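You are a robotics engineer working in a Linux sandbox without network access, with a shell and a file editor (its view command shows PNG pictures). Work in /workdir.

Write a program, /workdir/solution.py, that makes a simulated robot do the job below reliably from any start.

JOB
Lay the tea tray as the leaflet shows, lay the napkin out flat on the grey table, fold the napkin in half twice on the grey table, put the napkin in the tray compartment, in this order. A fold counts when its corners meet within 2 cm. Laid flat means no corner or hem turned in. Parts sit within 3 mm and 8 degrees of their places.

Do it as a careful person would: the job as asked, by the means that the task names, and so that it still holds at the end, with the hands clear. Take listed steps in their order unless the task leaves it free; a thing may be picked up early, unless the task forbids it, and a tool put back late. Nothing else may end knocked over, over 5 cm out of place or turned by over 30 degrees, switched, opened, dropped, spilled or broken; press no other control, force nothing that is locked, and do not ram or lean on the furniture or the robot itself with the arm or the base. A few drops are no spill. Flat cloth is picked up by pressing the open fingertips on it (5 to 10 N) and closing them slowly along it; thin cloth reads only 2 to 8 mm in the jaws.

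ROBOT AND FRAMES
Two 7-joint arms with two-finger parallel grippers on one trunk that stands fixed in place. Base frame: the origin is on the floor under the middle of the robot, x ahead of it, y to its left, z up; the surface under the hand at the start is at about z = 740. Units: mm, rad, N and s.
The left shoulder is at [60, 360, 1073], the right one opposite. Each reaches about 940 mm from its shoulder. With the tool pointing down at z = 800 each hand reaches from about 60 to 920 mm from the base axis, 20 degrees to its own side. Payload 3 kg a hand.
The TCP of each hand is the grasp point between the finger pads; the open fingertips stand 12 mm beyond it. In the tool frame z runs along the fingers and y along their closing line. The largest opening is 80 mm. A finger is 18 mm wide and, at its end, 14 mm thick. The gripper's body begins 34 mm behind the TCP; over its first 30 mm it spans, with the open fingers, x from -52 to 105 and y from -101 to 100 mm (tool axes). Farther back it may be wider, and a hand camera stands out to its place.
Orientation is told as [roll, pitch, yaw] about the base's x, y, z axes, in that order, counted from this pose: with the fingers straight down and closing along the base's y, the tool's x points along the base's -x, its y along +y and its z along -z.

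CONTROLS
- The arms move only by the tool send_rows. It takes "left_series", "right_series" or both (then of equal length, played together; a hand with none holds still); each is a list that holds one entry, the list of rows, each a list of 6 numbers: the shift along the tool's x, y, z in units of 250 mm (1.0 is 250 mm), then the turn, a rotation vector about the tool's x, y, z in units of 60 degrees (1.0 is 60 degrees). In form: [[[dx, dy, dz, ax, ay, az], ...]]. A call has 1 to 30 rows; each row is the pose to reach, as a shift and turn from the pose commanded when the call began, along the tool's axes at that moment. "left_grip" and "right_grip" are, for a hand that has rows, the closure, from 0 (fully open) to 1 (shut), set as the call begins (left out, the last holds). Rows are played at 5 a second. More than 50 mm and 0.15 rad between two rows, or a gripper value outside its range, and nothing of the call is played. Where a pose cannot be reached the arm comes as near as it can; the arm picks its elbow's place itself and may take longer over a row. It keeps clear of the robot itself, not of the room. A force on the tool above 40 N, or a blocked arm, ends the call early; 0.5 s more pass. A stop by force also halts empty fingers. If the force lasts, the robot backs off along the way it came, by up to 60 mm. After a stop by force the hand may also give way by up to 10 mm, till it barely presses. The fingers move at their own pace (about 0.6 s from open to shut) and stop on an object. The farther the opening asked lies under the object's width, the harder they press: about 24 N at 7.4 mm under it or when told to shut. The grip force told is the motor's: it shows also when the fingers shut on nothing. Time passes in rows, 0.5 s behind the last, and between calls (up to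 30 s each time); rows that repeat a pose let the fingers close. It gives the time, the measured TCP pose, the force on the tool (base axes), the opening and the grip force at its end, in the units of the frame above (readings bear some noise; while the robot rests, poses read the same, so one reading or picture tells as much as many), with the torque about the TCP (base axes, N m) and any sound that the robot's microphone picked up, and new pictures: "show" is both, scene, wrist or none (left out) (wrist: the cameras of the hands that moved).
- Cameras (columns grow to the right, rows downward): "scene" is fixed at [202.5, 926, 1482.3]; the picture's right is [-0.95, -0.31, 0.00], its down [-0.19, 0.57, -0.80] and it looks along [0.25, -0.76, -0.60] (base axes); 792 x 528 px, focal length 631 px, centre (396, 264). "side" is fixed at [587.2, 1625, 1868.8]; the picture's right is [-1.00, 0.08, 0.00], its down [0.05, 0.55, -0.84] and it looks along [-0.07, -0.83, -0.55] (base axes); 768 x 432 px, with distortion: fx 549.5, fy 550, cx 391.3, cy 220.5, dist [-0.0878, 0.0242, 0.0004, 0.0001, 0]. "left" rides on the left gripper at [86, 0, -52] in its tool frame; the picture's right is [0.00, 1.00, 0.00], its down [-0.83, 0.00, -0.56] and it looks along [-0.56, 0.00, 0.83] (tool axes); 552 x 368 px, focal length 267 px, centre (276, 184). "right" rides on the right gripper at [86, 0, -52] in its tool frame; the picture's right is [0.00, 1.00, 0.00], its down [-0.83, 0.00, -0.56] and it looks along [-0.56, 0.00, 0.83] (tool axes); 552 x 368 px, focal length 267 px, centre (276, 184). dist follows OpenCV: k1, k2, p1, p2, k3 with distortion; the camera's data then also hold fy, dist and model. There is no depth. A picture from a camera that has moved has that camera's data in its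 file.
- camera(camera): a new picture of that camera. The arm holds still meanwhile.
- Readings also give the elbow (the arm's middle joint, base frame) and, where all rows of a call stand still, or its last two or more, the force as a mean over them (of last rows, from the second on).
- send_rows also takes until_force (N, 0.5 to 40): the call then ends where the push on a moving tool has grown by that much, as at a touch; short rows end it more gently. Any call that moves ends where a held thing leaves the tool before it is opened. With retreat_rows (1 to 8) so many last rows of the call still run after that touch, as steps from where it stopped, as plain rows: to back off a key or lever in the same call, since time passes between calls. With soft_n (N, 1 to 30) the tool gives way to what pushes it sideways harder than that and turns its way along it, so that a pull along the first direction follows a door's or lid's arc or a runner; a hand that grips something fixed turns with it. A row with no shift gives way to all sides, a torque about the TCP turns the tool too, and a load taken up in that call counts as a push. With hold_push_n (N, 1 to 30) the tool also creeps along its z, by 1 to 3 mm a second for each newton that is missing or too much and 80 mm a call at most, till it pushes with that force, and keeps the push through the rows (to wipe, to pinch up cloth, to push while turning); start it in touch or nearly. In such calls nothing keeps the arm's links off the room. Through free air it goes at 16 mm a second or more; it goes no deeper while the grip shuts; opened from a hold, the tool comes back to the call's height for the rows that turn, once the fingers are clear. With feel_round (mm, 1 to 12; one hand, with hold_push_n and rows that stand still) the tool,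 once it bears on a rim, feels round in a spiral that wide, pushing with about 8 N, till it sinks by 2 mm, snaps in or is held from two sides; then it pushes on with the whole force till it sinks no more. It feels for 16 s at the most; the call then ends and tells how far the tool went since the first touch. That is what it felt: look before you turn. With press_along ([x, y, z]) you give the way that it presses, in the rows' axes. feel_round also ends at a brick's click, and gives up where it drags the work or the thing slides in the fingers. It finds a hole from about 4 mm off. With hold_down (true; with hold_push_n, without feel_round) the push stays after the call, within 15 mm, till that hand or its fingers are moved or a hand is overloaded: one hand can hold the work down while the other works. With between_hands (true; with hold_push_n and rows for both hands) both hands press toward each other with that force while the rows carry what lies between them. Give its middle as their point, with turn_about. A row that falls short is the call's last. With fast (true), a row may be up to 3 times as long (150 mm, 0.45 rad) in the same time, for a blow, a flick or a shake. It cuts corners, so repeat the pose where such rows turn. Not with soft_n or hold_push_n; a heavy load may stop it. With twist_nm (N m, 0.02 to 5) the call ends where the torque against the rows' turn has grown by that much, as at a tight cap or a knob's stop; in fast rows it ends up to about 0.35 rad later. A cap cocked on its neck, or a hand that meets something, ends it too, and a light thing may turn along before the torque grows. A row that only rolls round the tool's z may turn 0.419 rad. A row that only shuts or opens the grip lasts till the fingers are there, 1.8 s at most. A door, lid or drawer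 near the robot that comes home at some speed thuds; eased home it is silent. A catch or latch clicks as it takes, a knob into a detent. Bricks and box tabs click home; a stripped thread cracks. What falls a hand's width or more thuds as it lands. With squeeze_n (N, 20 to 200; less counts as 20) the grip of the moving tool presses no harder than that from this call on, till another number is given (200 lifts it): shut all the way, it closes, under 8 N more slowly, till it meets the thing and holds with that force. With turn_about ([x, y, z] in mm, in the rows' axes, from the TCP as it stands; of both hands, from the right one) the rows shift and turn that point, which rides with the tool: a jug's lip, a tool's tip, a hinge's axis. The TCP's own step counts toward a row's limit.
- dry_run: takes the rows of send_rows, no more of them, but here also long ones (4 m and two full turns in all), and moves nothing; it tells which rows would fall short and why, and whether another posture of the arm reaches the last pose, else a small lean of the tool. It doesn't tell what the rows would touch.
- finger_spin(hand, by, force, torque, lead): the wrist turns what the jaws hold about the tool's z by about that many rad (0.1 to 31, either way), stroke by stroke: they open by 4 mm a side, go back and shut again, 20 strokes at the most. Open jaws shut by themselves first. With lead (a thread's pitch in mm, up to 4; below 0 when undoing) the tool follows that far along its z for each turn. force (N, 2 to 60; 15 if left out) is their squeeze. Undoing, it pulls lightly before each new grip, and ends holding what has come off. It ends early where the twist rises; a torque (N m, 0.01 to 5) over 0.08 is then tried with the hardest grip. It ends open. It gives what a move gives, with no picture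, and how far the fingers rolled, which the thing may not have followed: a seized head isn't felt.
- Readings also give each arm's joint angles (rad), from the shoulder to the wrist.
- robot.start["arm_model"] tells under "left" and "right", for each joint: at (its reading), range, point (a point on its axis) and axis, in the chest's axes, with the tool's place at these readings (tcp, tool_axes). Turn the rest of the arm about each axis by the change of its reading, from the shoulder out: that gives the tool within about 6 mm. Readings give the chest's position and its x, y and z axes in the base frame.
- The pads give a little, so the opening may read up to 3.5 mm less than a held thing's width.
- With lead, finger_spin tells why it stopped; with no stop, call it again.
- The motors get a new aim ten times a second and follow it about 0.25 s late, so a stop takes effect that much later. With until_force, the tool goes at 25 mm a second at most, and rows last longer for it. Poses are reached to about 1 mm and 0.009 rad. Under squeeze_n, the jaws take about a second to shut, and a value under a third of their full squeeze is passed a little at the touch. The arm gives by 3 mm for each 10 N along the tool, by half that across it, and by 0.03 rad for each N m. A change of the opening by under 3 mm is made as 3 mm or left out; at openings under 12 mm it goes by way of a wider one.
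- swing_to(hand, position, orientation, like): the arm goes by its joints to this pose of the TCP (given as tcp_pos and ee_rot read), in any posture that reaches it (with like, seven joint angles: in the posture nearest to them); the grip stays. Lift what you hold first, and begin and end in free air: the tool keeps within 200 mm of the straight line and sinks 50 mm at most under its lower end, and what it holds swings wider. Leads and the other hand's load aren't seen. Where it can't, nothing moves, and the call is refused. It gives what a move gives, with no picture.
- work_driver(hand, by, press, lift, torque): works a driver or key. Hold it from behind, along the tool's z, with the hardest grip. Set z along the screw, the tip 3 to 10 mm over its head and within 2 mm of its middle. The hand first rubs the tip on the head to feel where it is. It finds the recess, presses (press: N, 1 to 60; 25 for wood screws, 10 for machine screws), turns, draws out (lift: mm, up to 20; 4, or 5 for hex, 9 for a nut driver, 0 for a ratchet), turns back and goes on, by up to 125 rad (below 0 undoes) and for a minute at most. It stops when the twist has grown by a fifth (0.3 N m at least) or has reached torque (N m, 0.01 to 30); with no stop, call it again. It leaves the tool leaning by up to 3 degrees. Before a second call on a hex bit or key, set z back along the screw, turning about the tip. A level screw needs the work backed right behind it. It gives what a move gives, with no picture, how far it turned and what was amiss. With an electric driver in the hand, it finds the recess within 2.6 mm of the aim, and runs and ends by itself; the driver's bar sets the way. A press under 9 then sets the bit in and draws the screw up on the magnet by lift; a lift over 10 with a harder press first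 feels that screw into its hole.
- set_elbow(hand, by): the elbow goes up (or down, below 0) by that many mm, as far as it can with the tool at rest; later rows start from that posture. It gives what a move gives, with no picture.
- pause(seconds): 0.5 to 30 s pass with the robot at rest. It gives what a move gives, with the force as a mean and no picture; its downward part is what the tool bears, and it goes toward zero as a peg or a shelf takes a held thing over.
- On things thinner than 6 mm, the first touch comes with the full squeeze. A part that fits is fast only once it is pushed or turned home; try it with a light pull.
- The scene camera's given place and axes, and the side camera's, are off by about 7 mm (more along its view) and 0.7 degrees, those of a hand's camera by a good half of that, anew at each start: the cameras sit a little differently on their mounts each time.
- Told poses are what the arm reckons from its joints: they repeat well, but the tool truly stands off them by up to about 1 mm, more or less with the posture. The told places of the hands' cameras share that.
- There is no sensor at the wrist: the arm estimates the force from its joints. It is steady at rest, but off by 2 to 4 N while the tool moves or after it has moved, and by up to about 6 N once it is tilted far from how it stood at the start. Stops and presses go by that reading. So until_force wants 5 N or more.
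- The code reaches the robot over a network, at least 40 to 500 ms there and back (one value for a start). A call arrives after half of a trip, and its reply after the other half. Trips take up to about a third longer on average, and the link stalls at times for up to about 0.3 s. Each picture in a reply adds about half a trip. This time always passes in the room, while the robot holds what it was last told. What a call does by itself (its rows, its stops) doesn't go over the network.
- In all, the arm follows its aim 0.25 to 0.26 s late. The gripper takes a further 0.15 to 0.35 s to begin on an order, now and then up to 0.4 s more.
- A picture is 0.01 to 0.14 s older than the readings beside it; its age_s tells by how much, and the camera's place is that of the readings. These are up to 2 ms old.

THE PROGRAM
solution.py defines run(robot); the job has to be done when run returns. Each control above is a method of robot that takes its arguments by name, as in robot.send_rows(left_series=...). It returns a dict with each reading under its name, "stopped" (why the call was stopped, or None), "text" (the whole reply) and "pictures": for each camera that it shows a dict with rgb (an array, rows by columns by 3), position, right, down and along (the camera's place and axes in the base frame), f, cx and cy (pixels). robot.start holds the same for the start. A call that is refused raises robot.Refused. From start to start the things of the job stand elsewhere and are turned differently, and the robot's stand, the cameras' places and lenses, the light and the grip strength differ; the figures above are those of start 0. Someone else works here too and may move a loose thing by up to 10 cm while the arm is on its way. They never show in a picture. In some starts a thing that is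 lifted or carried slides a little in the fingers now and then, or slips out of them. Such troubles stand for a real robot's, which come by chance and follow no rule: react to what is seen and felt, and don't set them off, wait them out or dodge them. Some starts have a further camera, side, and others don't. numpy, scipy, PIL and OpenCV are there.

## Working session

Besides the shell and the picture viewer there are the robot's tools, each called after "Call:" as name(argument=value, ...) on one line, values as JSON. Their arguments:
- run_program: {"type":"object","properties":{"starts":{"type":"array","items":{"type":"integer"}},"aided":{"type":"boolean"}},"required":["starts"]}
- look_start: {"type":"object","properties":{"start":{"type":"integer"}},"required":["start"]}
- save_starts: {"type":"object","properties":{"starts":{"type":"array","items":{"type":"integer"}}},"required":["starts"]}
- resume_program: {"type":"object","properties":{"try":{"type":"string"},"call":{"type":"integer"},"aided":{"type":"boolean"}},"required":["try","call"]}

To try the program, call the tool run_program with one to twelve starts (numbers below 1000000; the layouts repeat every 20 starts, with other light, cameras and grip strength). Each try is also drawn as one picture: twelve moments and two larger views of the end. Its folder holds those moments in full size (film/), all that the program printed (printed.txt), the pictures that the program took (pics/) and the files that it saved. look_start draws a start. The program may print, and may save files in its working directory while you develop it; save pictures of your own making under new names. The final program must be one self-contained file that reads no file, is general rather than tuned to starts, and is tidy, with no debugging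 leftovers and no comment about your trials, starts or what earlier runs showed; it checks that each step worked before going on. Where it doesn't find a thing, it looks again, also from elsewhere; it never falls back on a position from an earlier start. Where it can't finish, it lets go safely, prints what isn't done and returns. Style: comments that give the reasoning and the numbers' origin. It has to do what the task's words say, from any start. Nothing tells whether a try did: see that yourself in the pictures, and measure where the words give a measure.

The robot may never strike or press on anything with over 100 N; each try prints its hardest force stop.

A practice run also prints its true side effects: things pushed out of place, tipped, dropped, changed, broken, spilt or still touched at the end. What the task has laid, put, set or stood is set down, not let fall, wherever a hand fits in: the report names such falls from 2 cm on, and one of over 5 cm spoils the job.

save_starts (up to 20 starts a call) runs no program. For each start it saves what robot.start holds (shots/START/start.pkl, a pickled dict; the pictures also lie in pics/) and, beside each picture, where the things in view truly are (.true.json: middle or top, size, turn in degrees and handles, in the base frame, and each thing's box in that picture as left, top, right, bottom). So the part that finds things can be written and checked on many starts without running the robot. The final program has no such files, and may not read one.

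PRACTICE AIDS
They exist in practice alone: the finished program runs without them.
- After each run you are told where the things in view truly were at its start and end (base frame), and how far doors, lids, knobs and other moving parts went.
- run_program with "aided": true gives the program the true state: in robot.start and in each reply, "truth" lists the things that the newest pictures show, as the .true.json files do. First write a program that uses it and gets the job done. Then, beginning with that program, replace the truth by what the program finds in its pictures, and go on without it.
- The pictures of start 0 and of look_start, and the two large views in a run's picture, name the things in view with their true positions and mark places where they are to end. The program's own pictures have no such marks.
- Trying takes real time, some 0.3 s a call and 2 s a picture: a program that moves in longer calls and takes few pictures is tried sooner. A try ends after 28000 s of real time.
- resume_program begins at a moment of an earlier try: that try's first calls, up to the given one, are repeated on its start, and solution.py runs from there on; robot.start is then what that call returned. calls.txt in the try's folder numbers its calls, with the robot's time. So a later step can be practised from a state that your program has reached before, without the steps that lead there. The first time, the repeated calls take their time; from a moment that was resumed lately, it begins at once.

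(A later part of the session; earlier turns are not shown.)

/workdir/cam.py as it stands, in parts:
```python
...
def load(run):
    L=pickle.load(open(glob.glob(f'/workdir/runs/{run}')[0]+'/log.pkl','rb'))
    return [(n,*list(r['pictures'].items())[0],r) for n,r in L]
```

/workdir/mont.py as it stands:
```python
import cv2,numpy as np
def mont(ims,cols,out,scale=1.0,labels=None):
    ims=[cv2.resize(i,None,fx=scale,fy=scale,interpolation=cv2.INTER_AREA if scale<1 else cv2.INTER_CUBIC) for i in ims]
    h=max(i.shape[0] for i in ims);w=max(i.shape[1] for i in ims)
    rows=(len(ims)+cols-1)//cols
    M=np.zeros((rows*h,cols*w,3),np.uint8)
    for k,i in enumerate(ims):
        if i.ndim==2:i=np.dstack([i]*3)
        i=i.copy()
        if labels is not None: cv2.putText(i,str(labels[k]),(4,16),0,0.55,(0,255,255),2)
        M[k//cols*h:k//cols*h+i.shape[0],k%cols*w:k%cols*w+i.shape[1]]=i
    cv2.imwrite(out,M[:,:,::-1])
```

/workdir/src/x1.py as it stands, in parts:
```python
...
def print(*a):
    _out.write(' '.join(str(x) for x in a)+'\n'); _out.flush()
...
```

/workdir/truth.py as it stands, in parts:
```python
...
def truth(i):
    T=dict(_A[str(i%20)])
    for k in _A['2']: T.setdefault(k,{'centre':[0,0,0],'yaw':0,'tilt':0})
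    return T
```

```bash
cd /workdir; cat src/cloth_eye.py; cat src/xl.py; cat ed.py; cat lg.sh; cat x.sh; python3 -c "
import json;T=json.load(open('truth.json'));print(T['0'])"
```

```text
# ---------------------------------------------------------------- seeing the napkin

NAPKIN, PITCH = 315.0, 52.5  # length of its sides, and the distance between its pale stripes
Flaw = namedtuple("Flaw", "hem width spot outward")
DIAGONALS = vec([1, 1], [-1, 1], [-1, -1], [1, -1])  # far left, near left, near right, far right
Corner = namedtuple("Corner", "tip inward sure")


def line_through(points):
    """A point and the direction of the best line through these points, and how far they stray from it."""
    middle = points.mean(0)
    _, spread, axes = np.linalg.svd(points - middle, full_matrices=False)
    return middle, axes[0] * np.sign(axes[0] @ (points[-1] - points[0])), spread[1] / np.sqrt(len(points))


class Sheet:
    """The napkin as it lies, from views on either side of it."""

    def __init__(self, views, middle, ground=TABLE):
        self.level = ground + 1
        self.chart = chart = Chart(middle, vec(330, 380), 1.0)
        yellow = [chart.lay(view, view.colour("yellow"), self.level) for view in views]
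        # What stands up shows at a different place in each view, so only what all of them show is under the cloth.
        mask = grown(grown(mean_seen(np.where(np.isnan(yellow), np.nan, np.greater(yellow, 0.5))) > 0.9, 7), -7)
        contours = cv2.findContours(mask.astype(np.uint8), cv2.RETR_EXTERNAL, cv2.CHAIN_APPROX_NONE)[0]
        if max(map(cv2.contourArea, contours), default=0) < 0.05 * NAPKIN ** 2:  # a heap covers a quarter
            raise Failed("the napkin is not to be seen")
        contour = max(contours, key=cv2.contourArea)
        self.mask = cv2.drawContours(np.zeros(mask.shape, np.uint8), [contour], 0, 1, -1) > 0
        ring = ndimage.gaussian_filter1d(contour[:, 0, ::-1] * chart.cell + chart.origin, 1.5, axis=0, mode="wrap")
        walked = np.cumsum(norm(ring - np.roll(ring, 1, 0)))
        self.outline = np.column_stack([np.interp(np.arange(1, walked[-1]), walked, column) for column in ring.T])  # anticlockwise, 1 mm apart
        self.spread = self.mask.sum() * (chart.cell / NAPKIN) ** 2
        self.middle = chart.points[self.mask].mean(0)
        self.views = views = [view for view in views if view.shows(at(self.middle, self.level))] or views
        self.plain = [np.nanpercentile(chart.lay(view, view.saturation, self.level)[self.mask], 60) for view in views]
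        self.depth = ndimage.distance_transform_edt(self.mask)
        self.handles = self.find_handles()
        self.tips = vec(*(corner.tip for corner in self.handles))
        self.skew = norm(self.tips[0] - self.tips[2]) - norm(self.tips[1] - self.tips[3])

    def paleness(self, points, outward):
        """0 on plain yellow, 0.5 on a stripe and 1 on the table, in the two views taken farthest `outward`."""
        points = at(points, self.level)
        order = sorted(zip(self.views, self.plain), key=lambda pair: (
            pair[0].shows(points).mean() > 0.9, pair[0].camera.p[:2] @ outward), reverse=True)
        return np.array([np.clip(1 - sample(view.saturation, view.project(points)) / plain, 0, 1) for view, plain in order[:2]])

    def corner_at(self, index):
        """The corner that the outline makes here, and how sure it is that this is one of the napkin's own.

        Those are square and plain, and along their hems the first stripe comes after a whole pitch.
        """
        tip = self.outline[index]
        ahead, back = (line_through(self.outline.take(index + way * np.arange(3, 18), 0, mode="wrap"))[1] for way in (1, -1))
        angle = (bearing(back) - bearing(ahead)) % (2 * np.pi)
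        inward, striped, plain = heading(bearing(ahead) + angle / 2), [], []
        for way in (1, -1):
            start, along, stray = line_through(self.outline.take(index + way * np.arange(8, 48), 0, mode="wrap"))
            within, start = way * across(along), start + along * ((tip - start) @ along)
            hem = self.paleness(start + np.arange(9, 60)[:, None, None] * along + vec(9, 11, 13)[:, None] * within, -within).mean(-1).min(0)
            striped.append(np.clip((hem[36:].max() - hem[:29].max()) / 0.3, -1, 1) * np.clip(2.5 - stray, 0, 1))
            cell = self.paleness(start + box(range(9, 30, 2), range(9, 20, 2)) @ vec(along, within), -along - within)
            plain.append(np.clip(1.5 - cell.max(1).min() / 0.25, 0, 1))
        sure = np.max(np.multiply(striped, plain) * np.minimum(1 + np.flip(striped), 1)) * np.clip((2.35 - angle) / 0.45, 0, 1)
        return Corner(tip, inward, max(sure, 0.6 * np.clip((1.45 - angle) / 0.3, 0, 1)))

    def corners(self):
        """Where the outline turns most sharply, anticlockwise."""
        ahead, back = (bearing(np.roll(self.outline, -14 * way, 0) - self.outline) for way in (1, -1))
        angles = (back - ahead) % (2 * np.pi)
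        sharpest = angles == ndimage.minimum_filter1d(angles, 25, mode="wrap")
        return [self.corner_at(index) for index in np.flatnonzero(sharpest & (angles < 2.95))]

    def find_handles(self):
        """Four corners to spread it by, in the order of DIAGONALS: those that span most, by preference its own."""
        corners = self.corners()
        tips, _, sure = map(np.array, zip(*corners))
        fours = np.array(list(itertools.combinations(range(len(corners)), 4)))
        a, b, c, d = tips[fours.T]
        four = fours[np.argmax(np.sum(across(c - a) * (d - b), 1) * np.prod(1 + 0.6 * sure[fours], 1))]
        four = max((np.roll(four, k) for k in range(4)), key=lambda order: np.sum(tips[order] * DIAGONALS))
        return [corners[k] for k in four]

    def foothold(self, point, depth=12):
        """The nearest spot that is at least `depth` within the outline."""
        spots = self.chart.points[self.depth > depth]
        return spots[norm(spots - point).argmin()]

    def mirror_line(self, side, spare):
        """Points along the fold that halves the side after corner `side`, leaving that corner's half `spare` longer."""
        a, b, c, d = np.roll(self.tips, -side, 0)
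        breadth, length = a + d - b - c, c + d - a - b
        line = unit(norm(length) * length - norm(breadth) * across(breadth))
        return self.tips.mean(0) - spare * across(line) + np.arange(-200, 200)[:, None] * line

    def flaws(self):
        """Places on the outline where cloth is missing: between the hem and its first stripe, or from the width."""
        depths = np.arange(-40, 400)
        for a, b, c, d in (np.roll(self.tips, -side, 0) for side in range(4)):
            steps = np.arange(4, max(norm(b - a) - 3, 5), 3)
            shares = steps[:, None] / norm(b - a)
            ways = unit((1 - shares) * (d - a) + shares * (c - b))
            strip = (a + shares * (b - a))[:, None] + depths[:, None] * ways[:, None]
            cloth = self.chart.read(self.mask, strip) > 0.5
            pale = ndimage.uniform_filter(self.paleness(strip[:, :180], -ways.mean(0)).mean(0), (7, 3), mode="nearest")
            edges = np.minimum(cloth.argmax(1), 110)
            hems = PITCH - 15 - vec(*(profile[edge + 15:edge + 64].argmax() for profile, edge in zip(pale, edges)))
            hems -= np.clip(np.percentile(hems, 30), -3, 3)  # the pattern is 2.5 mm off the napkin's middle
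            widths = (NAPKIN - len(depths) + edges + cloth[:, ::-1].argmax(1)) * (np.minimum(steps, steps[::-1]) > 30)
            yield from (Flaw(hem, width, points[edge], -way)
                        for hem, width, points, edge, way in zip(hems, widths, strip, edges, ways) if hem > 7 or width > 9)

import os,re,glob,json
START=int(os.getcwd().split('start')[-1]) if 'start' in os.getcwd() else 0
def setup(robot,parts=True):
    room=Room(robot)
    for f in sorted(glob.glob('/workdir/runs/*_start%d/out.txt'%START)):
        for l in open(f):
            if l.startswith('MOUNT'): room.mount[l.split()[1]]=vec(*re.search(r'\[(.*?)\]',l).group(1).split())/[1,1,1,57,57,57]
    if len(room.mount)<2: room.mount={}; room.survey()
    else:
        for h in HANDS: dbg('MOUNT',h,room.mount[h]*[1,1,1,57,57,57])
    T=json.load(open('/workdir/truth.json'))[str(START%20)]
    P=lambda n,dy=0:Pose(at(T[n].get('centre',T[n].get('top')),740),turn(np.radians(T[n]['yaw']+dy)*UP))
    room.table=P('grey table',-90); room.tray=P('tea tray'); room.leaflet=P('leaflet',90)
    if 'white parts board' in T: room.board=P('white parts board',90)
    if parts:
        for p in SEATS:
            if parts==2: room.parts[p]=room.seat(p)
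            elif _NAMES[p.name] in T: room.parts[p]=shifted(P(_NAMES[p.name]),8*UP)
    room.napkin=vec(T['napkin']['centre']); c=Cloth(room)
    c.choose_place()
    return room,c
def home(room):
    for h in HANDS: room.swing(h,LOOKOUT[h])
def variant():
    if 'm_start' in os.getcwd(): return 0
    k=int(open('/workdir/v/variant').read()); open('/workdir/v/variant','w').write(str(k+1)); dbg('VARIANT',k); return k
def ed(f,*pairs):
    p='/workdir/src/'+f+'.py'; s=open(p).read()
    for a,b in zip(pairs[::2],pairs[1::2]):
        if isinstance(a,tuple):
            i=s.index(a[0]); j=s.index(a[1],i) if a[1] else len(s); s=s[:i]+b+s[j:]
        else:
            assert s.count(a)==1,(s.count(a),a); s=s.replace(a,b)
    open(p,'w').write(s)
#!/bin/bash
# lg.sh RUN_startN [grep pattern]
grep -v '^  #\|   spot' /workdir/runs/$1/out.txt | sed 's/array//g; s/np.float64//g; s/  */ /g; s/\(\.[0-9][0-9]\)[0-9]*/\1/g; s/\[ /[/g' | grep -E "${2:-.}" | cut -c1-${3:-190}
#!/bin/bash
# usage: x.sh < experiment ; builds solution.py from all modules + helpers + experiment + harness
cd /workdir; cat src/xl.py - > /tmp/exp.py; ./build.sh /tmp/exp.py
echo 0 > /workdir/v/variant; chmod 666 /workdir/v/variant
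{'tea tray': {'name': 'tea tray', 'centre': [492.0, -179.0, 752.0], 'size': [240.0, 324.0, 24.0], 'yaw': -89.0, 'tilt': 0, 'foot_top_z': [740.0, 764.0], 'box': [333, 183, 423, 226]}, 'clay teapot': {'name': 'clay teapot', 'centre': [611.0, 401.0, 779.0], 'size': [130.0, 74.0, 62.0], 'yaw': -172.0, 'tilt': 0, 'foot_top_z': [748.0, 810.0], 'box': [326, 287, 369, 315]}, 'tea infuser': {'name': 'tea infuser', 'centre': [497.0, 479.0, 773.0], 'size': [51.0, 51.0, 50.0], 'yaw': -85.0, 'tilt': 0, 'foot_top_z': [748.0, 798.0], 'box': [379, 306, 398, 330]}, 'teapot lid': {'name': 'teapot lid', 'centre': [504.0, 396.0, 763.0], 'size': [53.0, 53.0, 31.0], 'yaw': -85.0, 'tilt': 0, 'foot_top_z': [748.0, 779.0], 'box': [376, 297, 393, 309]}, 'cup saucer': {'name': 'cup saucer', 'centre': [372.0, 362.0, 754.0], 'size': [57.0, 57.0, 16.0], 'yaw': -96.0, 'tilt': 18, 'foot_top_z': [736.0, 771.0], 'box': [417, 286, 436, 300]}, 'tea cup': {'name': 'tea cup', 'centre': [591.0, 510.0, 769.0], 'size': [50.0, 50.0, 42.0], 'yaw': 15.0, 'tilt': 0, 'foot_top_z': [748.0, 790.0], 'box': [346, 317, 365, 339]}, 'napkin': {'name': 'napkin', 'centre': [588.0, 83.0, 757.0], 'corners': [[500.0, 80.0, 741.0], [620.0, -52.0, 741.0], [704.0, 53.0, 745.0], [544.0, 183.0, 754.0]], 'top_z': 793.0, 'own_corners': [[500.0, 80.0, 741.0], [551.0, 176.0, 741.0], [639.0, 157.0, 741.0], [620.0, -52.0, 741.0]], 'lies_open': 0.27, 'box': [319, 226, 378, 264]}, 'grey table': {'name': 'grey table', 'top': [635.0, 58.0, 740.0], 'size': [1275.0, 690.0], 'yaw': 90.0}, 'tray compartment': {'name': 'tray compartment', 'top': [437.0, -179.0, 748.0], 'size': [226.0, 200.0], 'yaw': -89.0}, 'leaflet': {'name': 'leaflet', 'centre': [835.0, 147.0, 873.0], 'size': [420.0, 193.0, 265.0], 'yaw': -86.0, 'tilt': 0, 'foot_top_z': [740.0,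 1005.0], 'box': [247, 165, 311, 309]}, 'white parts board': {'name': 'white parts board', 'centre': [515.0, 439.0, 744.0], 'size': [180.0, 280.0, 8.0], 'yaw': -85.0, 'tilt': 0, 'foot_top_z': [740.0, 748.0], 'box': [332, 292, 434, 345]}}
```

```bash
cd /workdir; for s in 0 5 21 30 31 35 16 9 26; do echo "== $s"; ./lg.sh 053_start$s "INSPECT|FAILED|PLAN|NEAR" 150 | awk '/FAILED/{n++} {a[NR]=$0} /FAILED/ && n<=3 {print a[NR-2]; print a[NR-1]; print $0}'; done; python3 - <<'E'
import json
T=json.load(open('/workdir/truth.json'))
for n in range(20):
    t=T[str(n)]
    print(n,[(k[:9],[int(x) for x in t[k]['centre'][:2]],t[k]['tilt']) for k in ('clay teapot','tea infuser','teapot lid','cup saucer','tea cup') if k in t and t[k]['tilt']>3])
E
```

```text
== 0
NEAR 50 0.85 [-0.6 0.3 0.6]
NEAR 0 0.09 [0.9 -2.9 1.1]
FAILED it is not where the fingers came to take it
NEAR 0 0.90 [1.4 -1.6 1.5]
INSPECT left saucer 0.74 @[369 361 766] err[-2.8 -0.8 11.8] t162.1/17
FAILED no hand can take it as it lies
FAILED no hand can take it as it lies
INSPECT left saucer 0.74 @[369 361 766] err[-2.9 -0.8 12.2] t161.9/17
FAILED no hand can take it as it lies
== 5
NEAR 0 0.64 [0.1 -0.1 0.2]
NEAR 0 0.50 [0.1 0. 0.2]
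FAILED it does not go into its seat
NEAR 0 0.91 [1.2 -1.7 0.8]
INSPECT left saucer 0.81 @[315 295 755] err[-0.7 1.6 0. ] t22.3/23
FAILED no hand can take it as it lies
FAILED no hand can take it as it lies
INSPECT left saucer 0.80 @[315 295 755] err[-0.7 1.8 -0.1] t22.0/23
FAILED no hand can take it as it lies
== 21
NEAR 0 0.86 [0.2 -1.6 0.1]
INSPECT left saucer 0.87 @[346 311 754] err[0.9 -0.3 -0. ] t18.6/20
FAILED no hand can take it as it lies
FAILED no hand can take it as it lies
INSPECT left saucer 0.86 @[346 311 754] err[0.9 -0.2 0.4] t18.7/20
FAILED no hand can take it as it lies
FAILED no hand can take it as it lies
INSPECT left saucer 0.88 @[346 311 754] err[0.7 -0.1 0.1] t18.8/20
FAILED no hand can take it as it lies
== 30
NEAR 0 0.97 [-0.5 0.1 0.4]
NEAR 0 0.78 [-1. 0.8 0.8]
FAILED it slipped out of the fingers
NEAR 0 0.69 [-0. -1.1 0.2]
INSPECT left infuser 0.76 @[361 439 786] err[-71.6 26.3 12.9] t162.5/0
FAILED no hand can take it as it lies
NEAR 0 0.88 [-0.1 1.8 -1.3]
INSPECT left saucer 0.89 @[300 301 754] err[1.3 1.2 0.3] t19.5/21
FAILED no hand can take it as it lies
== 31
NEAR 0 0.66 [0. -0.4 0.6]
INSPECT left lid 0.74 @[460 323 749] err[2.4 5.7 -12.1] t157.5/24
FAILED no hand can take it as it lies
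FAILED no hand can take it as it lies
INSPECT left lid 0.74 @[460 323 749] err[2.4 5.7 -12.3] t157.6/24
FAILED no hand can take it as it lies
FAILED no hand can take it as it lies
INSPECT left lid 0.74 @[460 323 749] err[2.4 5.8 -12.4] t157.3/24
FAILED no hand can take it as it lies
== 35
NEAR 0 0.64 [-0.1 0.2 0.3]
INSPECT left lid 0.72 @[518 351 749] err[-0.2 5.9 -12.4] t155.3/27
FAILED no hand can take it as it lies
FAILED no hand can take it as it lies
INSPECT left lid 0.72 @[518 351 749] err[-0.2 5.8 -12. ] t155.1/27
FAILED no hand can take it as it lies
FAILED no hand can take it as it lies
INSPECT left lid 0.71 @[518 351 749] err[-0.4 5.9 -11.8] t154.8/27
FAILED no hand can take it as it lies
== 16
NEAR 0 0.65 [-0.1 0.2 0.5]
NEAR 0 0.74 [0. 0.1 0.3]
FAILED it slipped out of the fingers
FAILED it slipped out of the fingers
INSPECT right infuser 0.80 @[316 12 764] err[-0.5 -0.4 -1.4] t178.3/180
FAILED no hand can take it as it lies
FAILED no hand can take it as it lies
INSPECT right infuser 0.83 @[316 12 762] err[-0.3 0.3 -2.8] t179.1/180
FAILED no hand can take it as it lies
== 9
NEAR 0 0.98 [-1. 0.1 -0.2]
NEAR 0 0 [0. 0. 0.]
FAILED it is not where the fingers came to take it
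NEAR 0 0.99 [-1. -0.4 -0.1]
NEAR 0 0 [0. 0. 0.]
FAILED it is not where the fingers came to take it
NEAR 0 1 [-1.2 -0.2 0.5]
NEAR 0 0 [0. 0. 0.]
FAILED it is not where the fingers came to take it
== 26
NEAR 0 0.81 [1.2 -0.6 -0.3]
INSPECT left infuser 0.75 @[396 479 779] err[-72.2 15.3 6.3] t171.2/0
FAILED no hand can take it as it lies
FAILED no hand can take it as it lies
INSPECT left infuser 0.67 @[396 480 780] err[-71.8 15.6 6.8] t166.6/0
FAILED no hand can take it as it lies
NEAR 50 0.96 [-0.1 -0.5 0.5]
NEAR 0 0.76 [-1.7 10.6 -10.9]
FAILED it is not where the fingers came to take it
0 [('cup sauce', [372, 362], 18)]
1 [('cup sauce', [345, 311], 20)]
2 []
3 [('teapot li', [561, 522], 26)]
4 []
5 [('cup sauce', [316, 293], 23)]
6 []
7 []
8 []
9 []
10 [('cup sauce', [299, 300], 21)]
11 [('clay teap', [625, 333], 17), ('teapot li', [458, 317], 24)]
12 [('tea infus', [565, 594], 80), ('tea cup', [451, 585], 65)]
13 [('clay teap', [593, 273], 14), ('teapot li', [436, 341], 25), ('tea cup', [321, 371], 65)]
14 [('clay teap', [557, 378], 13), ('tea cup', [306, 591], 67)]
15 [('teapot li', [518, 344], 27)]
16 [('tea infus', [478, 567], 80), ('cup sauce', [339, 409], 16)]
17 []
18 [('tea cup', [337, 418], 65)]
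19 []
```

```bash
cd /workdir; cat src/see.py; cat mock.py | head -60
```

```text
# ---------------------------------------------------------------- pictures

# The hand camera as told: its place in the tool frame, and its right, down and viewing axes.
CAMERA_PITCH = 0.596
CAMERA = Pose(vec(86, 0, -52), turn([0, -CAMERA_PITCH, 0]) @ turn(np.pi / 2 * UP))
LIGHT, DARK, WARM, CLAY, GREEN, ANY = range(6)  # what falls off across an edge; ANY is light, either way


def apply(pose, points):
    return points @ pose.R.T + pose.p


def local(pose, points):
    return (points - pose.p) @ pose.R


def compose(a, b):
    return Pose(apply(a, b.p), a.R @ b.R)


def inverse(pose):
    return Pose(-pose.p @ pose.R, pose.R.T)


def nudged(pose, change):
    """The pose shifted and turned by six numbers along its own axes."""
    return compose(pose, Pose(change[:3], turn(change[3:])))


def box(*spans):
    return np.array(list(itertools.product(*spans)), float)


def sample(image, pixels, outside=0.0):
    flat = pixels.reshape(-1, 2)[:, ::-1].T
    return ndimage.map_coordinates(image, flat, np.float32, order=1, cval=outside).reshape(pixels.shape[:-1])


def disc(radius):
    return cv2.getStructuringElement(cv2.MORPH_ELLIPSE, (2 * radius + 1,) * 2)


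def grown(mask, by):
    operation = cv2.dilate if by > 0 else cv2.erode
    return operation(mask.astype(np.uint8), disc(abs(by))) > 0


def white_balanced(rgb):
    """Takes the colour cast out: the commonest nearly grey colour is the grey table."""
    image = cv2.GaussianBlur(rgb.astype(np.float32), (0, 0), 0.7) + 1
    pixels = image[::4, ::4].reshape(-1, 3)
    tints = np.log(pixels / pixels[:, 1:2])[pixels[:, 1] >= np.percentile(pixels[:, 1], 25)]
    cast = vec(0.04, 0, -0.04)
    for reach in (0.25, 0.12, 0.06):
        near = norm(tints - cast) < reach
        if near.mean() > 0.03:
            cast = np.median(tints[near], 0)
    return image / np.exp(cast).astype(np.float32)


class View:
    """A hand camera's picture, with its colours sorted and its pose corrected by `mount`."""

    def __init__(self, picture, mount):
        axes = np.column_stack([picture["right"], picture["down"], picture["along"]])
        self.told = Pose(vec(*picture["position"]), Rotation.from_matrix(axes).as_matrix())
        self.picture = picture
        self.tool = compose(self.told, inverse(CAMERA))
        self.camera = nudged(self.told, mount)
        self.focal, self.centre = picture["f"], vec(picture["cx"], picture["cy"]) - 0.5
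        r, g, b = cv2.split(white_balanced(picture["rgb"]))
        light = (r + g + b) / 3
        # The clay channel is weighted so that the tray's wood, like grey, gives nothing.
        # Colour comes out about half as sharp as light, hence the doubling.
        self.channels = (light, -light, 2 * (r - b), 2 * (r - 2.2 * g + 1.2 * b), 2 * (g - r), light)
        self.shape = light.shape
        # Between red (0) and yellow (1), clay lies at 0.2, the tray's wood at 0.44 and the napkin at 0.67.
        self.hue = (g - b) / np.maximum(r - b, 1)
        self.saturation = (r - b) / (r + 12)
        self.greenness = (g - r) / (g + 12)
        self.clear = np.ones(self.shape, bool)

    def project(self, points, camera=None):
        seen = local(camera or self.camera, points)
        return self.centre + self.focal * seen[..., :2] / np.maximum(seen[..., 2:], 5.0)

    def on_level(self, pixels, z):
        rays = at((pixels - self.centre) / self.focal, 1.0) @ self.camera.R.T
        return self.camera.p + rays * (z - self.camera.p[2]) / np.minimum(rays[..., 2:], -0.02)

    def covered_by(self, points):
        mask = np.zeros(self.shape, np.uint8)
        cv2.fillConvexPoly(mask, cv2.convexHull(np.round(self.project(points)).astype(np.int32)), 1)
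        return mask > 0

    def hide(self, points):
        self.clear &= ~grown(self.covered_by(points), 3)

    def hide_fingers(self, opening):
        tip = box((-9.5, 9.5), (0, 14.5), (-6.5, 12))
        shank = np.vstack([box((-9.5, 9.5), (4, 14.5), [-6]), box((-11, 11), (8, 27), (-22, -45))])
        for piece, side in itertools.product((tip, shank), (-1, 1)):
            self.hide(apply(self.tool, (piece + vec(0, opening / 2, 0)) * vec(1, side, 1)))
        return self

    def shows(self, points):
        return sample(self.clear, self.project(points)) > 0.99

    def colour(self, name):
        if name == "green":
            return self.clear & (self.greenness > 0.09)
        if name == "black":
            surround = cv2.morphologyEx(self.channels[LIGHT], cv2.MORPH_CLOSE, np.ones((121, 121), np.uint8))
            return self.clear & (self.channels[LIGHT] < 0.55 * surround) & (self.saturation < 0.25) & (self.greenness < 0.06)
        if name == "steel":
            # Steel mirrors the grey table and shows only by its sharp lights and darks.
            contrast = cv2.morphologyEx(np.log(self.channels[LIGHT]), cv2.MORPH_GRADIENT, disc(3))
            return grown(self.clear & (self.saturation < 0.3), -5) & (contrast > 0.25)
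        low, high, least = {"clay": (-0.2, 0.32, 0.28), "wood": (0.32, 0.55, 0.27), "yellow": (0.55, 0.95, 0.3)}[name]
        tinted = self.clear & (self.hue > low) & (self.hue < high)
        mask = tinted & (self.saturation > least)
        if name == "yellow":  # where two pale stripes cross, the napkin's saturation is down to 0.12
            mask |= tinted & grown(mask, 6) & (self.saturation > np.maximum(0.35 * cv2.dilate(self.saturation, disc(2)), 0.07))
        return mask


# ---------------------------------------------------------------- fitting models to edges

# Points of a model's edges in its own frame, for each the direction in the picture
# in which its channel falls off, and that channel.
Edges = namedtuple("Edges", "points normals channel")


def edges_of(view, pose, points, tangents, outward, channel):
    """Edges from points along curves; `outward` tells the side on which the channel is lower."""
    pixels, ahead, out = (view.project(apply(pose, p)) for p in (points, points + tangents, points + outward))
    normals = across(unit(ahead - pixels))
    return Edges(points, normals * np.sign(np.sum(normals * (out - pixels), -1))[:, None], channel)


def line_edges(view, pose, a, b, outward, channel, count):
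    points = a + np.linspace(0.06, 0.94, count)[:, None] * (b - a)
    return edges_of(view, pose, points, unit(b - a), outward, channel)


def circle(radius, z, count=48):
    return at(radius * heading(np.arange(count) * 2 * np.pi / count), z)


def circle_edges(view, pose, centre, radius, outward, channel):
    spokes = circle(1.0, 0.0, 36)
    return edges_of(view, pose, centre + radius * spokes, np.cross(UP, spokes), outward * spokes, channel)


def fall_off(view, edges, pixels, offsets, over=1.5):
    """How far the edges' channel falls within `over` px at each of `offsets` along the normals, and if that is in view."""
    spots = pixels[..., None, :] + offsets[:, None] * edges.normals[:, None, :]
    half = over / 2 * edges.normals[:, None, :]
    image = view.channels[edges.channel]
    fall = sample(image, spots - half, np.nan) - sample(image, spots + half, np.nan)
    visible = np.isfinite(fall) & (sample(view.clear, spots) > 0.5)
    fall = np.where(visible, fall, 0.0)
    return (abs(fall) if edges.channel == ANY else fall), visible


def scan(views, pose, model, shifts, over=4.0):
    """Tries the model at each of `shifts` from `pose`; gives the best score (0 to 1) and pose."""
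    score, count = np.zeros(len(shifts)), np.zeros(len(shifts))
    for view in views:
        for edges in model(view, pose):
            pixels = view.project(apply(pose, edges.points) + shifts[:, None])
            fall, visible = fall_off(view, edges, pixels, np.zeros(1), over)
            score += (fall / (abs(fall) + 10)).sum((1, 2))
            count += (0.25 + 0.75 * visible).sum((1, 2))  # what is out of sight counts a little against it
    best = np.argmax(score / count)
    return score[best] / count[best], shifted(pose, shifts[best])


def find_edges(view, pose, edges, reach):
    """The nearest clear edge within `reach` px of each model point: its pixel and a weight."""
    pixels = view.project(apply(pose, edges.points))
    offsets = np.arange(-reach - 0.5, reach + 0.6, 0.5)
    fall, visible = fall_off(view, edges, pixels, offsets)
    before, here, after = fall[:, :-2], fall[:, 1:-1], fall[:, 2:]
    peaks = (here > before) & (here >= after) & visible[:, :-2] & visible[:, 2:]
    merit = np.where(peaks, np.sqrt(np.maximum(here, 0)) * np.exp(-0.7 * (offsets[1:-1] / reach) ** 2), 0)
    best = np.arange(len(pixels)), merit.argmax(1)
    between_samples = 0.25 * (before[best] - after[best]) / np.minimum((before - 2 * here + after)[best], -1e-6)
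    found = pixels + (offsets[1:-1][best[1]] + np.clip(between_samples, -0.25, 0.25))[:, None] * edges.normals
    # Grain makes steps of up to 2 grey levels.
    return found, np.clip((here[best] - 2) / 5, 0, 1) * (merit[best] > 0) * visible[:, len(offsets) // 2]


def edge_misfit(views, poses, model, reach):
    """Matches a model to each view; gives a function from new poses and cameras to the misses in px."""
    matches = []
    for view, pose in zip(views, poses):
        groups = [(edges.points, edges.normals, *find_edges(view, pose, edges, reach)) for edges in model(view, pose)]
        matches.append([np.concatenate(column) for column in zip(*groups)])

    def misses(new_poses, cameras):
        return np.concatenate([
            weight * np.sum((view.project(apply(pose, points), camera) - found) * normals, -1)
            for view, pose, camera, (points, normals, found, weight) in zip(views, new_poses, cameras, matches)])
    return misses


def solve(misses, start, spread, reach):
    """Robust least squares of `misses`, with each unknown expected within its `spread` of zero."""
    softness = 0.2 + 0.2 * reach

    def cost(x):
        miss = misses(x * spread) / softness
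        return np.concatenate([softness * np.sign(miss) * np.sqrt(np.log1p(miss ** 2)), x])
    return least_squares(cost, start / spread, method="lm", max_nfev=25 * len(start), ftol=1e-5).x * spread


def fit(views, pose, model, spread, reaches):
    """The pose near `pose` at which the model's edges lie on those of the pictures."""
    change = np.zeros(6)
    for reach in reaches:
        misses = edge_misfit(views, [nudged(pose, change)] * len(views), model, reach)
        change = solve(lambda x: misses([nudged(pose, x)] * len(views), [view.camera for view in views]),
                       change, spread, reach)
    return nudged(pose, change)


def agreement(views, pose, model):
    """The share of the model's visible edges that the pictures bear out, and the share that is visible."""
    borne, shown = [], []
    for view in views:
        for edges in model(view, pose):
            points = apply(pose, edges.points)
            slack = 0.9 + 0.5 * view.focal / norm(pose.p - view.camera.p)  # about a pixel, and half a mm
            found, weight = find_edges(view, pose, edges, round(slack) + 2)
            borne.append(weight * (norm(found - view.project(points)) < slack))
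            shown.append(view.shows(points))
    borne, shown = np.concatenate(borne), np.concatenate(shown)
    return borne[shown].sum() / max(shown.sum(), 20), shown.mean()


# ---------------------------------------------------------------- the table from above


class Chart:
    """A grid over part of the table, on which pictures are laid as if seen from straight above."""

    def __init__(self, middle, half, cell):
        self.origin, self.cell = middle[:2] - half, cell
        self.points = np.stack(np.meshgrid(*map(np.arange, self.origin, middle[:2] + half, [cell] * 2), indexing="ij"), -1)

    def lay(self, view, image, z):
        """The picture at the level z; nan where the camera did not see that."""
        return sample(np.where(view.clear, image, np.nan), view.project(at(self.points, z)), np.nan)

    def share(self, views, colour, z):
        """The share of the views that show this colour, of those that show the place."""
        return mean_seen([self.lay(view, view.colour(colour), z) for view in views])

    def read(self, layer, points):
        return sample(layer, ((points[..., :2] - self.origin) / self.cell)[..., ::-1])

    def slopes(self, views, z):
        """For each view, the relative rise of the light from cell to cell."""
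        return np.array([np.stack(np.gradient(np.log(self.lay(view, view.channels[LIGHT], z))), -1) for view in views])

    def around(self, layer, offsets):
        """For each cell, the mean of the layer at these offsets from it."""
        cells = np.round(offsets[:, :2] / self.cell).astype(int)
        reach = abs(cells).max(0)
        kernel = np.zeros(2 * reach + 1, np.float32)
        kernel[tuple((cells + reach).T)] = 1
        return cv2.filter2D(layer.astype(np.float32), -1, kernel / kernel.sum(), borderType=cv2.BORDER_CONSTANT)

    def rising(self, slopes, way):
        """Where the light rises sharply in the direction `way`, to within a cell; shadows' flanks stay under 2%."""
        rise = mean_seen(np.clip((slopes @ way[:2].astype(np.float32) - 0.02) / 0.04, 0, 1))
        return cv2.dilate(rise, disc(1))

    def outline(self, slopes, half, R):
        """How well each cell suits as the middle of a bright rectangle; the root favours evidence on every side."""
        return np.mean([np.sqrt(0.01 + self.around(self.rising(slopes, -R @ outward), np.linspace(*ends, 200) @ R.T))
                        for outward, _, ends in sides(half)], 0)

    def best_pose(self, score, degrees):
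        """The level pose, turned by one of `degrees`, at which the layer score(rotation) is highest."""
        found = []
        for R in (turn(np.radians(angle) * UP) for angle in degrees):
            layer = score(R)
            best = np.unravel_index(layer.argmax(), layer.shape)
            found.append((layer[best], Pose(at(self.points[best], TABLE), R)))
        return best_of(found)


def sides(half):
    """For each side of a rectangle: its outward direction, its distance from the middle and its two ends."""
    for outward in circle(1.0, 0.0, 4).round():
        middle, along = outward * at(half, 0), np.cross(UP, outward) * at(half, 0)
        yield outward, norm(middle), np.array([middle - along, middle + along])


def grid(half, step):
    """Points that fill a level rectangle, at most `step` apart."""
    return box(*(np.linspace(-h, h, 2 * int(np.ceil(h / step)) + 1) for h in half), [0])


def outside(pose, half, points):
    """How far points lie outside a level rectangle; below zero within it."""
    beyond = abs(local(pose, at(points, pose.p[2]))[..., :2]) - half
    return norm(np.maximum(beyond, 0)) + np.minimum(beyond.max(-1), 0)


def mean_seen(layers):
    return np.nansum(layers, 0) / np.maximum(np.isfinite(layers).sum(0), 1)


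def first(entry):
    return entry[0]


def best_of(scored):
    return max(scored, key=first)[1]
# mock.py RUN_N : smoke test of solution.py with an ideal fake robot that replays the logged pictures
import sys,os,pickle,numpy as np,time
from scipy.spatial.transform import Rotation as Ro
run,n=sys.argv[1].split('_'); L=pickle.load(open(f'/workdir/runs/{run}_start{n}/log.pkl','rb'))
skip=int(sys.argv[2]) if len(sys.argv)>2 else 0
L=[l for l in L if int(l[0].split()[0][1:])>=skip]
os.makedirs('/tmp/m_start'+n,exist_ok=True); os.chdir('/tmp/m_start'+n)
D=np.diag([-1.,1,-1])
class R:
    class Refused(Exception): pass
    def __init__(s):
        s.st=dict(L[0][1]['state']); s.st={k:v for k,v in s.st.items() if 'reach' not in k}; s.st['stopped']=None; s.start=dict(s.st,truth=L[0][1]['truth']); s.i={}; s.n=0
    def out(s):
        s.n+=1
        if s.n>1500: raise SystemExit('too many calls')
        return dict(s.st,text='')
    def camera(s,camera):
        P=[r for _,r in L if camera in r['pictures']] or [L[0][1]]; k=s.i[camera]=s.i.get(camera,-1)+1; r=P[min(k,len(P)-1)]
        return dict(pictures={camera:list(r['pictures'].values())[0]},truth=r['truth'],stopped=None)
    def swing_to(s,hand,position,orientation,like=None):
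        s.st[hand+'_tcp_pos']=position; s.st[hand+'_ee_rot']=orientation; return s.out()
    def pause(s,seconds): return s.out()
    def send_rows(s,**k):
        for h in('left','right'):
            if h+'_series' in k:
                rows=np.array(k[h+'_series'][0]); assert 1<=len(rows)<=30,len(rows)
                assert np.linalg.norm(np.diff(np.vstack([np.zeros(6),rows])[:,:3],axis=0),axis=1).max()*250<=50*(3 if k.get('fast') else 1)
                M=Ro.from_euler('xyz',s.st[h+'_ee_rot']).as_matrix()@D
                s.st[h+'_tcp_pos']=(s.st[h+'_tcp_pos']+M@rows[-1,:3]*250).tolist()
                s.st[h+'_ee_rot']=Ro.from_matrix(M@Ro.from_rotvec(rows[-1,3:]*np.pi/3).as_matrix()@D).as_euler('xyz').tolist()
                if h+'_grip' in k: s.st[h+'_width']=max(80*(1-k[h+'_grip']),2)
                s.st[h+'_force']=[0,0,k.get('hold_push_n',0)]
        return s.out()
g={}; exec(compile(open('/workdir/solution.py').read(),'/workdir/solution.py','exec'),g); t=time.time(); r=R(); g['run'](r)
o=open('out.txt').read() if os.path.exists('out.txt') else ''; print('calls',r.n,'time %.0f'%(time.time()-t),o[o.index('Traceback'):][-900:] if 'Traceback' in o else 'ok')
```

```bash
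cd /workdir; cat shown.py; for s in 26 30; do grep -E "FOUND|INSPECT|FAILED|PLAN|camera" runs/053_start$s/out.txt | awk '/camera/{c=$1;next} {print c, $0}' | sed 's/  */ /g' | cut -c1-130 | head -24; done;  for s in 0 31 9 16; do grep -E "INSPECT|FAILED|camera" runs/053_start$s/out.txt | awk '/camera/{c=$1;next} /FAILED/{print c, $0}' | head -3; done
```

```text
# shown.py COLS SCALE RUN_startN:call,call ...  -> v/a.jpg   (pictures by call number)
import sys,pickle
from mont import *
ims=[];lab=[]
for a in sys.argv[3:]:
    run,calls=a.split(':'); L=pickle.load(open('/workdir/runs/'+run.replace('_','_start')+'/log.pkl','rb'))
    for c in calls.split(','):
        for n,r in L:
            k=int(n.split()[0][1:])
            if c[0].isalpha():
                if not n.split(' ',1)[1].startswith(c): continue
                c0=True
            else: c0=False
            if c0 or ('-' in c and int(c.split('-')[0])<=k<=int(c.split('-')[1])) or ('-' not in c and k==int(c)):
                cam,p=list(r['pictures'].items())[0];im=p['rgb']
                im=im[::-1,::-1] if cam in('left','right') else cv2.resize(im,(552,368),interpolation=cv2.INTER_AREA)
                ims.append(np.ascontiguousarray(im));lab.append(f'{run} {cam} {n}')
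mont(ims,int(sys.argv[1]),'v/a.jpg',float(sys.argv[2]),lab)
#22 FOUND teapot 0.801 @[623 447 771] err[ 4.4 1.4 -7.8] y166.4/166 t0.0/0
#22 FOUND cup 1 @[396 478 768] err[ 0.6 1.5 -1.4] t0.0/0
#22 FOUND lid 0.869 @[470 380 757] err[ 0.6 0. -6.4] t0.0/0
#22 FOUND saucer 0.957 @[351 389 756] err[1.6 0.9 0.3] t0.0/0
#22 FOUND infuser 0.814 @[470 465 775] err[1.6 0.6 2.2] t0.0/0
#37 INSPECT left teapot 0.965 @[621 446 780] err[1.8 0.2 0.6] y166.5/166 t0.0/0
#37 PLAN teapot left [390. 170. 740.] 9.97 (np.float64(-0.4976549052673619), array([ 0., -0.]), np.float64(0.13485099360642305))
#60 INSPECT right teapot 0.995 @[390 169 771] err[-0.5 -0.6 -0.4] y129.6/130 t0.0/0
#60 PLAN teapot right None 8.28 (np.float64(2.78523564251574), array([-0., 0.]), np.float64(0.9862481602412769))
#86 INSPECT left infuser 0.753 @[396 479 779] err[-72.2 15.3 6.3] t171.2/0
#86 FAILED no hand can take it as it lies
#93 INSPECT left infuser 0.679 @[396 480 780] err[-71.8 15.6 6.8] t166.6/0
#93 FAILED no hand can take it as it lies
#100 INSPECT left infuser 0.856 @[470 464 773] err[1.8 0.2 0.2] t0.0/0
#100 PLAN infuser left [390. 170. 740.] 10 (np.float64(-0.5367560718665833), array([-0., 0.]), np.float64(0.0007404266803505699))
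#123 INSPECT right infuser 0.671 @[389 171 764] err[ 0.1 0. -0.7] t0.0/0
#123 PLAN infuser right None 9.71 (np.float64(1.8393098348788417), array([ 0., -0.]), np.float64(0.03826686819906744))
#149 INSPECT left lid 0.897 @[470 380 764] err[ 1.3 -0. 1.4] t0.0/0
#149 PLAN lid left [390. 170. 740.] 9.96 (np.float64(-0.6360909743107903), array([ 0., -0.]), np.float64(0.1002876707469782))
#172 INSPECT right lid 0.94 @[390 169 756] err[-0.3 -0.1 0.7] t0.0/0
#172 PLAN lid right None 9.95 (np.float64(2.315333741452867), array([-0., -0.]), np.float64(0.5170306025942577))
#198 INSPECT left saucer 0.927 @[350 388 757] err[1.1 0.5 0.7] t0.0/0
#198 PLAN saucer left [354. 170. 740.] 9.1 (np.float64(0.3949583987870713), array([0.2, 0.1]), np.float64(1.045324755679827))
#221 INSPECT right saucer 0.881 @[354 170 747] err[-0.1 -0.2 -0.7] t0.0/0
#22 FOUND teapot 0.891 @[572 399 773] err[ 2.1 1.4 -6.3] y-29.5/-30 t0.0/0
#22 FOUND cup 0.924 @[362 441 768] err[ 0.3 1.7 -1.2] t0.0/0
#22 FOUND lid 0.944 @[431 330 759] err[ 0.3 0.6 -4.2] t0.0/0
#22 FOUND saucer 0.805 @[299 301 752] err[ 0.2 0.7 -2.3] t20.8/21
#22 FOUND infuser 0.942 @[434 414 774] err[1.3 1.3 0.8] t0.0/0
#53 INSPECT left teapot 0.995 @[571 399 779] err[1.1 1.4 0.4] y-29.7/-30 t0.0/0
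#53 PLAN teapot left [558. 170. 740.] 9.99 (np.float64(-0.7809864885342758), array([ 0., -0.]), np.float64(0.07286317439026746))
#62 FAILED it slipped out of the fingers
#67 FOUND teapot 0.854 @[564 334 772] err[ 2.3 0.2 -7.4] y-39.4/-39 t0.0/0
#71 INSPECT left teapot 0.995 @[563 336 780] err[0.9 1.6 0.7] y-38.9/-39 t0.0/0
#71 PLAN teapot left [558. 170. 740.] 9.99 (np.float64(-0.9410535578700072), array([-0., -0.]), np.float64(0.10761950255332575))
#94 INSPECT right teapot 0.995 @[559 169 771] err[-0.4 0.4 -0.1] y-70.0/-70 t0.0/0
#94 PLAN teapot right None 8.34 (np.float64(1.658516654474976), array([0., 0.]), np.float64(0.05816428275215779))
#120 INSPECT left infuser 0.769 @[361 439 786] err[-71.6 26.3 12.9] t162.5/0
#120 FAILED no hand can take it as it lies
#127 INSPECT left infuser 0.773 @[434 414 773] err[1.4 1.2 0.3] t0.0/0
#127 PLAN infuser left [546. 170. 740.] 9.99 (np.float64(-0.5570283224772347), array([-0., -0.]), np.float64(0.08427595789700604))
#150 INSPECT right infuser 0.801 @[546 171 764] err[-0.1 0.3 -0.6] t0.0/0
#150 PLAN infuser right None 9.73 (np.float64(1.5371096888449518), array([ 0., -0.]), np.float64(0.07795958144950799))
#176 INSPECT left lid 0.932 @[432 330 764] err[0.9 1.5 1. ] t0.0/0
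#176 PLAN lid left [546. 170. 740.] 9.95 (np.float64(-0.7787083623964122), array([-0., -0.]), np.float64(0.08544914769787981))
#199 INSPECT right lid 0.906 @[546 169 756] err[-0.5 0.6 0.6] t0.0/0
#199 PLAN lid right None 9.99 (np.float64(1.595800216289025), array([-0., -0.]), np.float64(0.017020384414659695))
#226 INSPECT left saucer 0.89 @[300 301 754] err[1.3 1.2 0.3] t19.5/21
#41 FAILED it is not where the fingers came to take it
#196 FAILED no hand can take it as it lies
#203 FAILED no hand can take it as it lies
#135 FAILED no hand can take it as it lies
#142 FAILED no hand can take it as it lies
#149 FAILED no hand can take it as it lies
#59 FAILED it is not where the fingers came to take it
#73 FAILED it is not where the fingers came to take it
#87 FAILED it is not where the fingers came to take it
#118 FAILED it slipped out of the fingers
#127 FAILED no hand can take it as it lies
#134 FAILED no hand can take it as it lies
```

```bash
cd /workdir; sed -n '/^  #78 /,/^  #87 /p' runs/053_start26/out.txt | cut -c1-150 | grep -v "send_rows\|swing"; python3 shown.py 3 0.8 053_26:79-86 053_9:58-59 053_0:40-41,196 053_31:135 053_16:127
```

```text
  #79 camera {'camera': 'right'}    rt162 
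CHECK teapot 0.955 0.954 @[ 478 -127  779] err[-0.7  0.2 -0.4] y-1.4/-1 t0.4/0 @[ 478 -127  779] err[-0.5  0.1 -0.5] y-1.4/-1 t0.0/0 seat [ 1.6  0.9 -
  #81 camera {'camera': 'left'}    rt165 
  #82 camera {'camera': 'right'}    rt166 
TRAY 0.76 @[ 523 -229  740] err[-0.2  1.2] y0.8/1
  #84 camera {'camera': 'left'}    rt169 
  #86 camera {'camera': 'left'}    rt172 
   spot infuser [343.6 383.6] 0.563
   spot infuser [478.6 467.6] 0.678
   spot infuser [406.6 467.6] 0.678
   spot infuser [370.6 419.6] 0.678
   spot infuser [379.6 503.6] 0.753
INSPECT left infuser 0.753 @[396 479 779] err[-72.2  15.3   6.3] t171.2/0
FAILED no hand can take it as it lies
```

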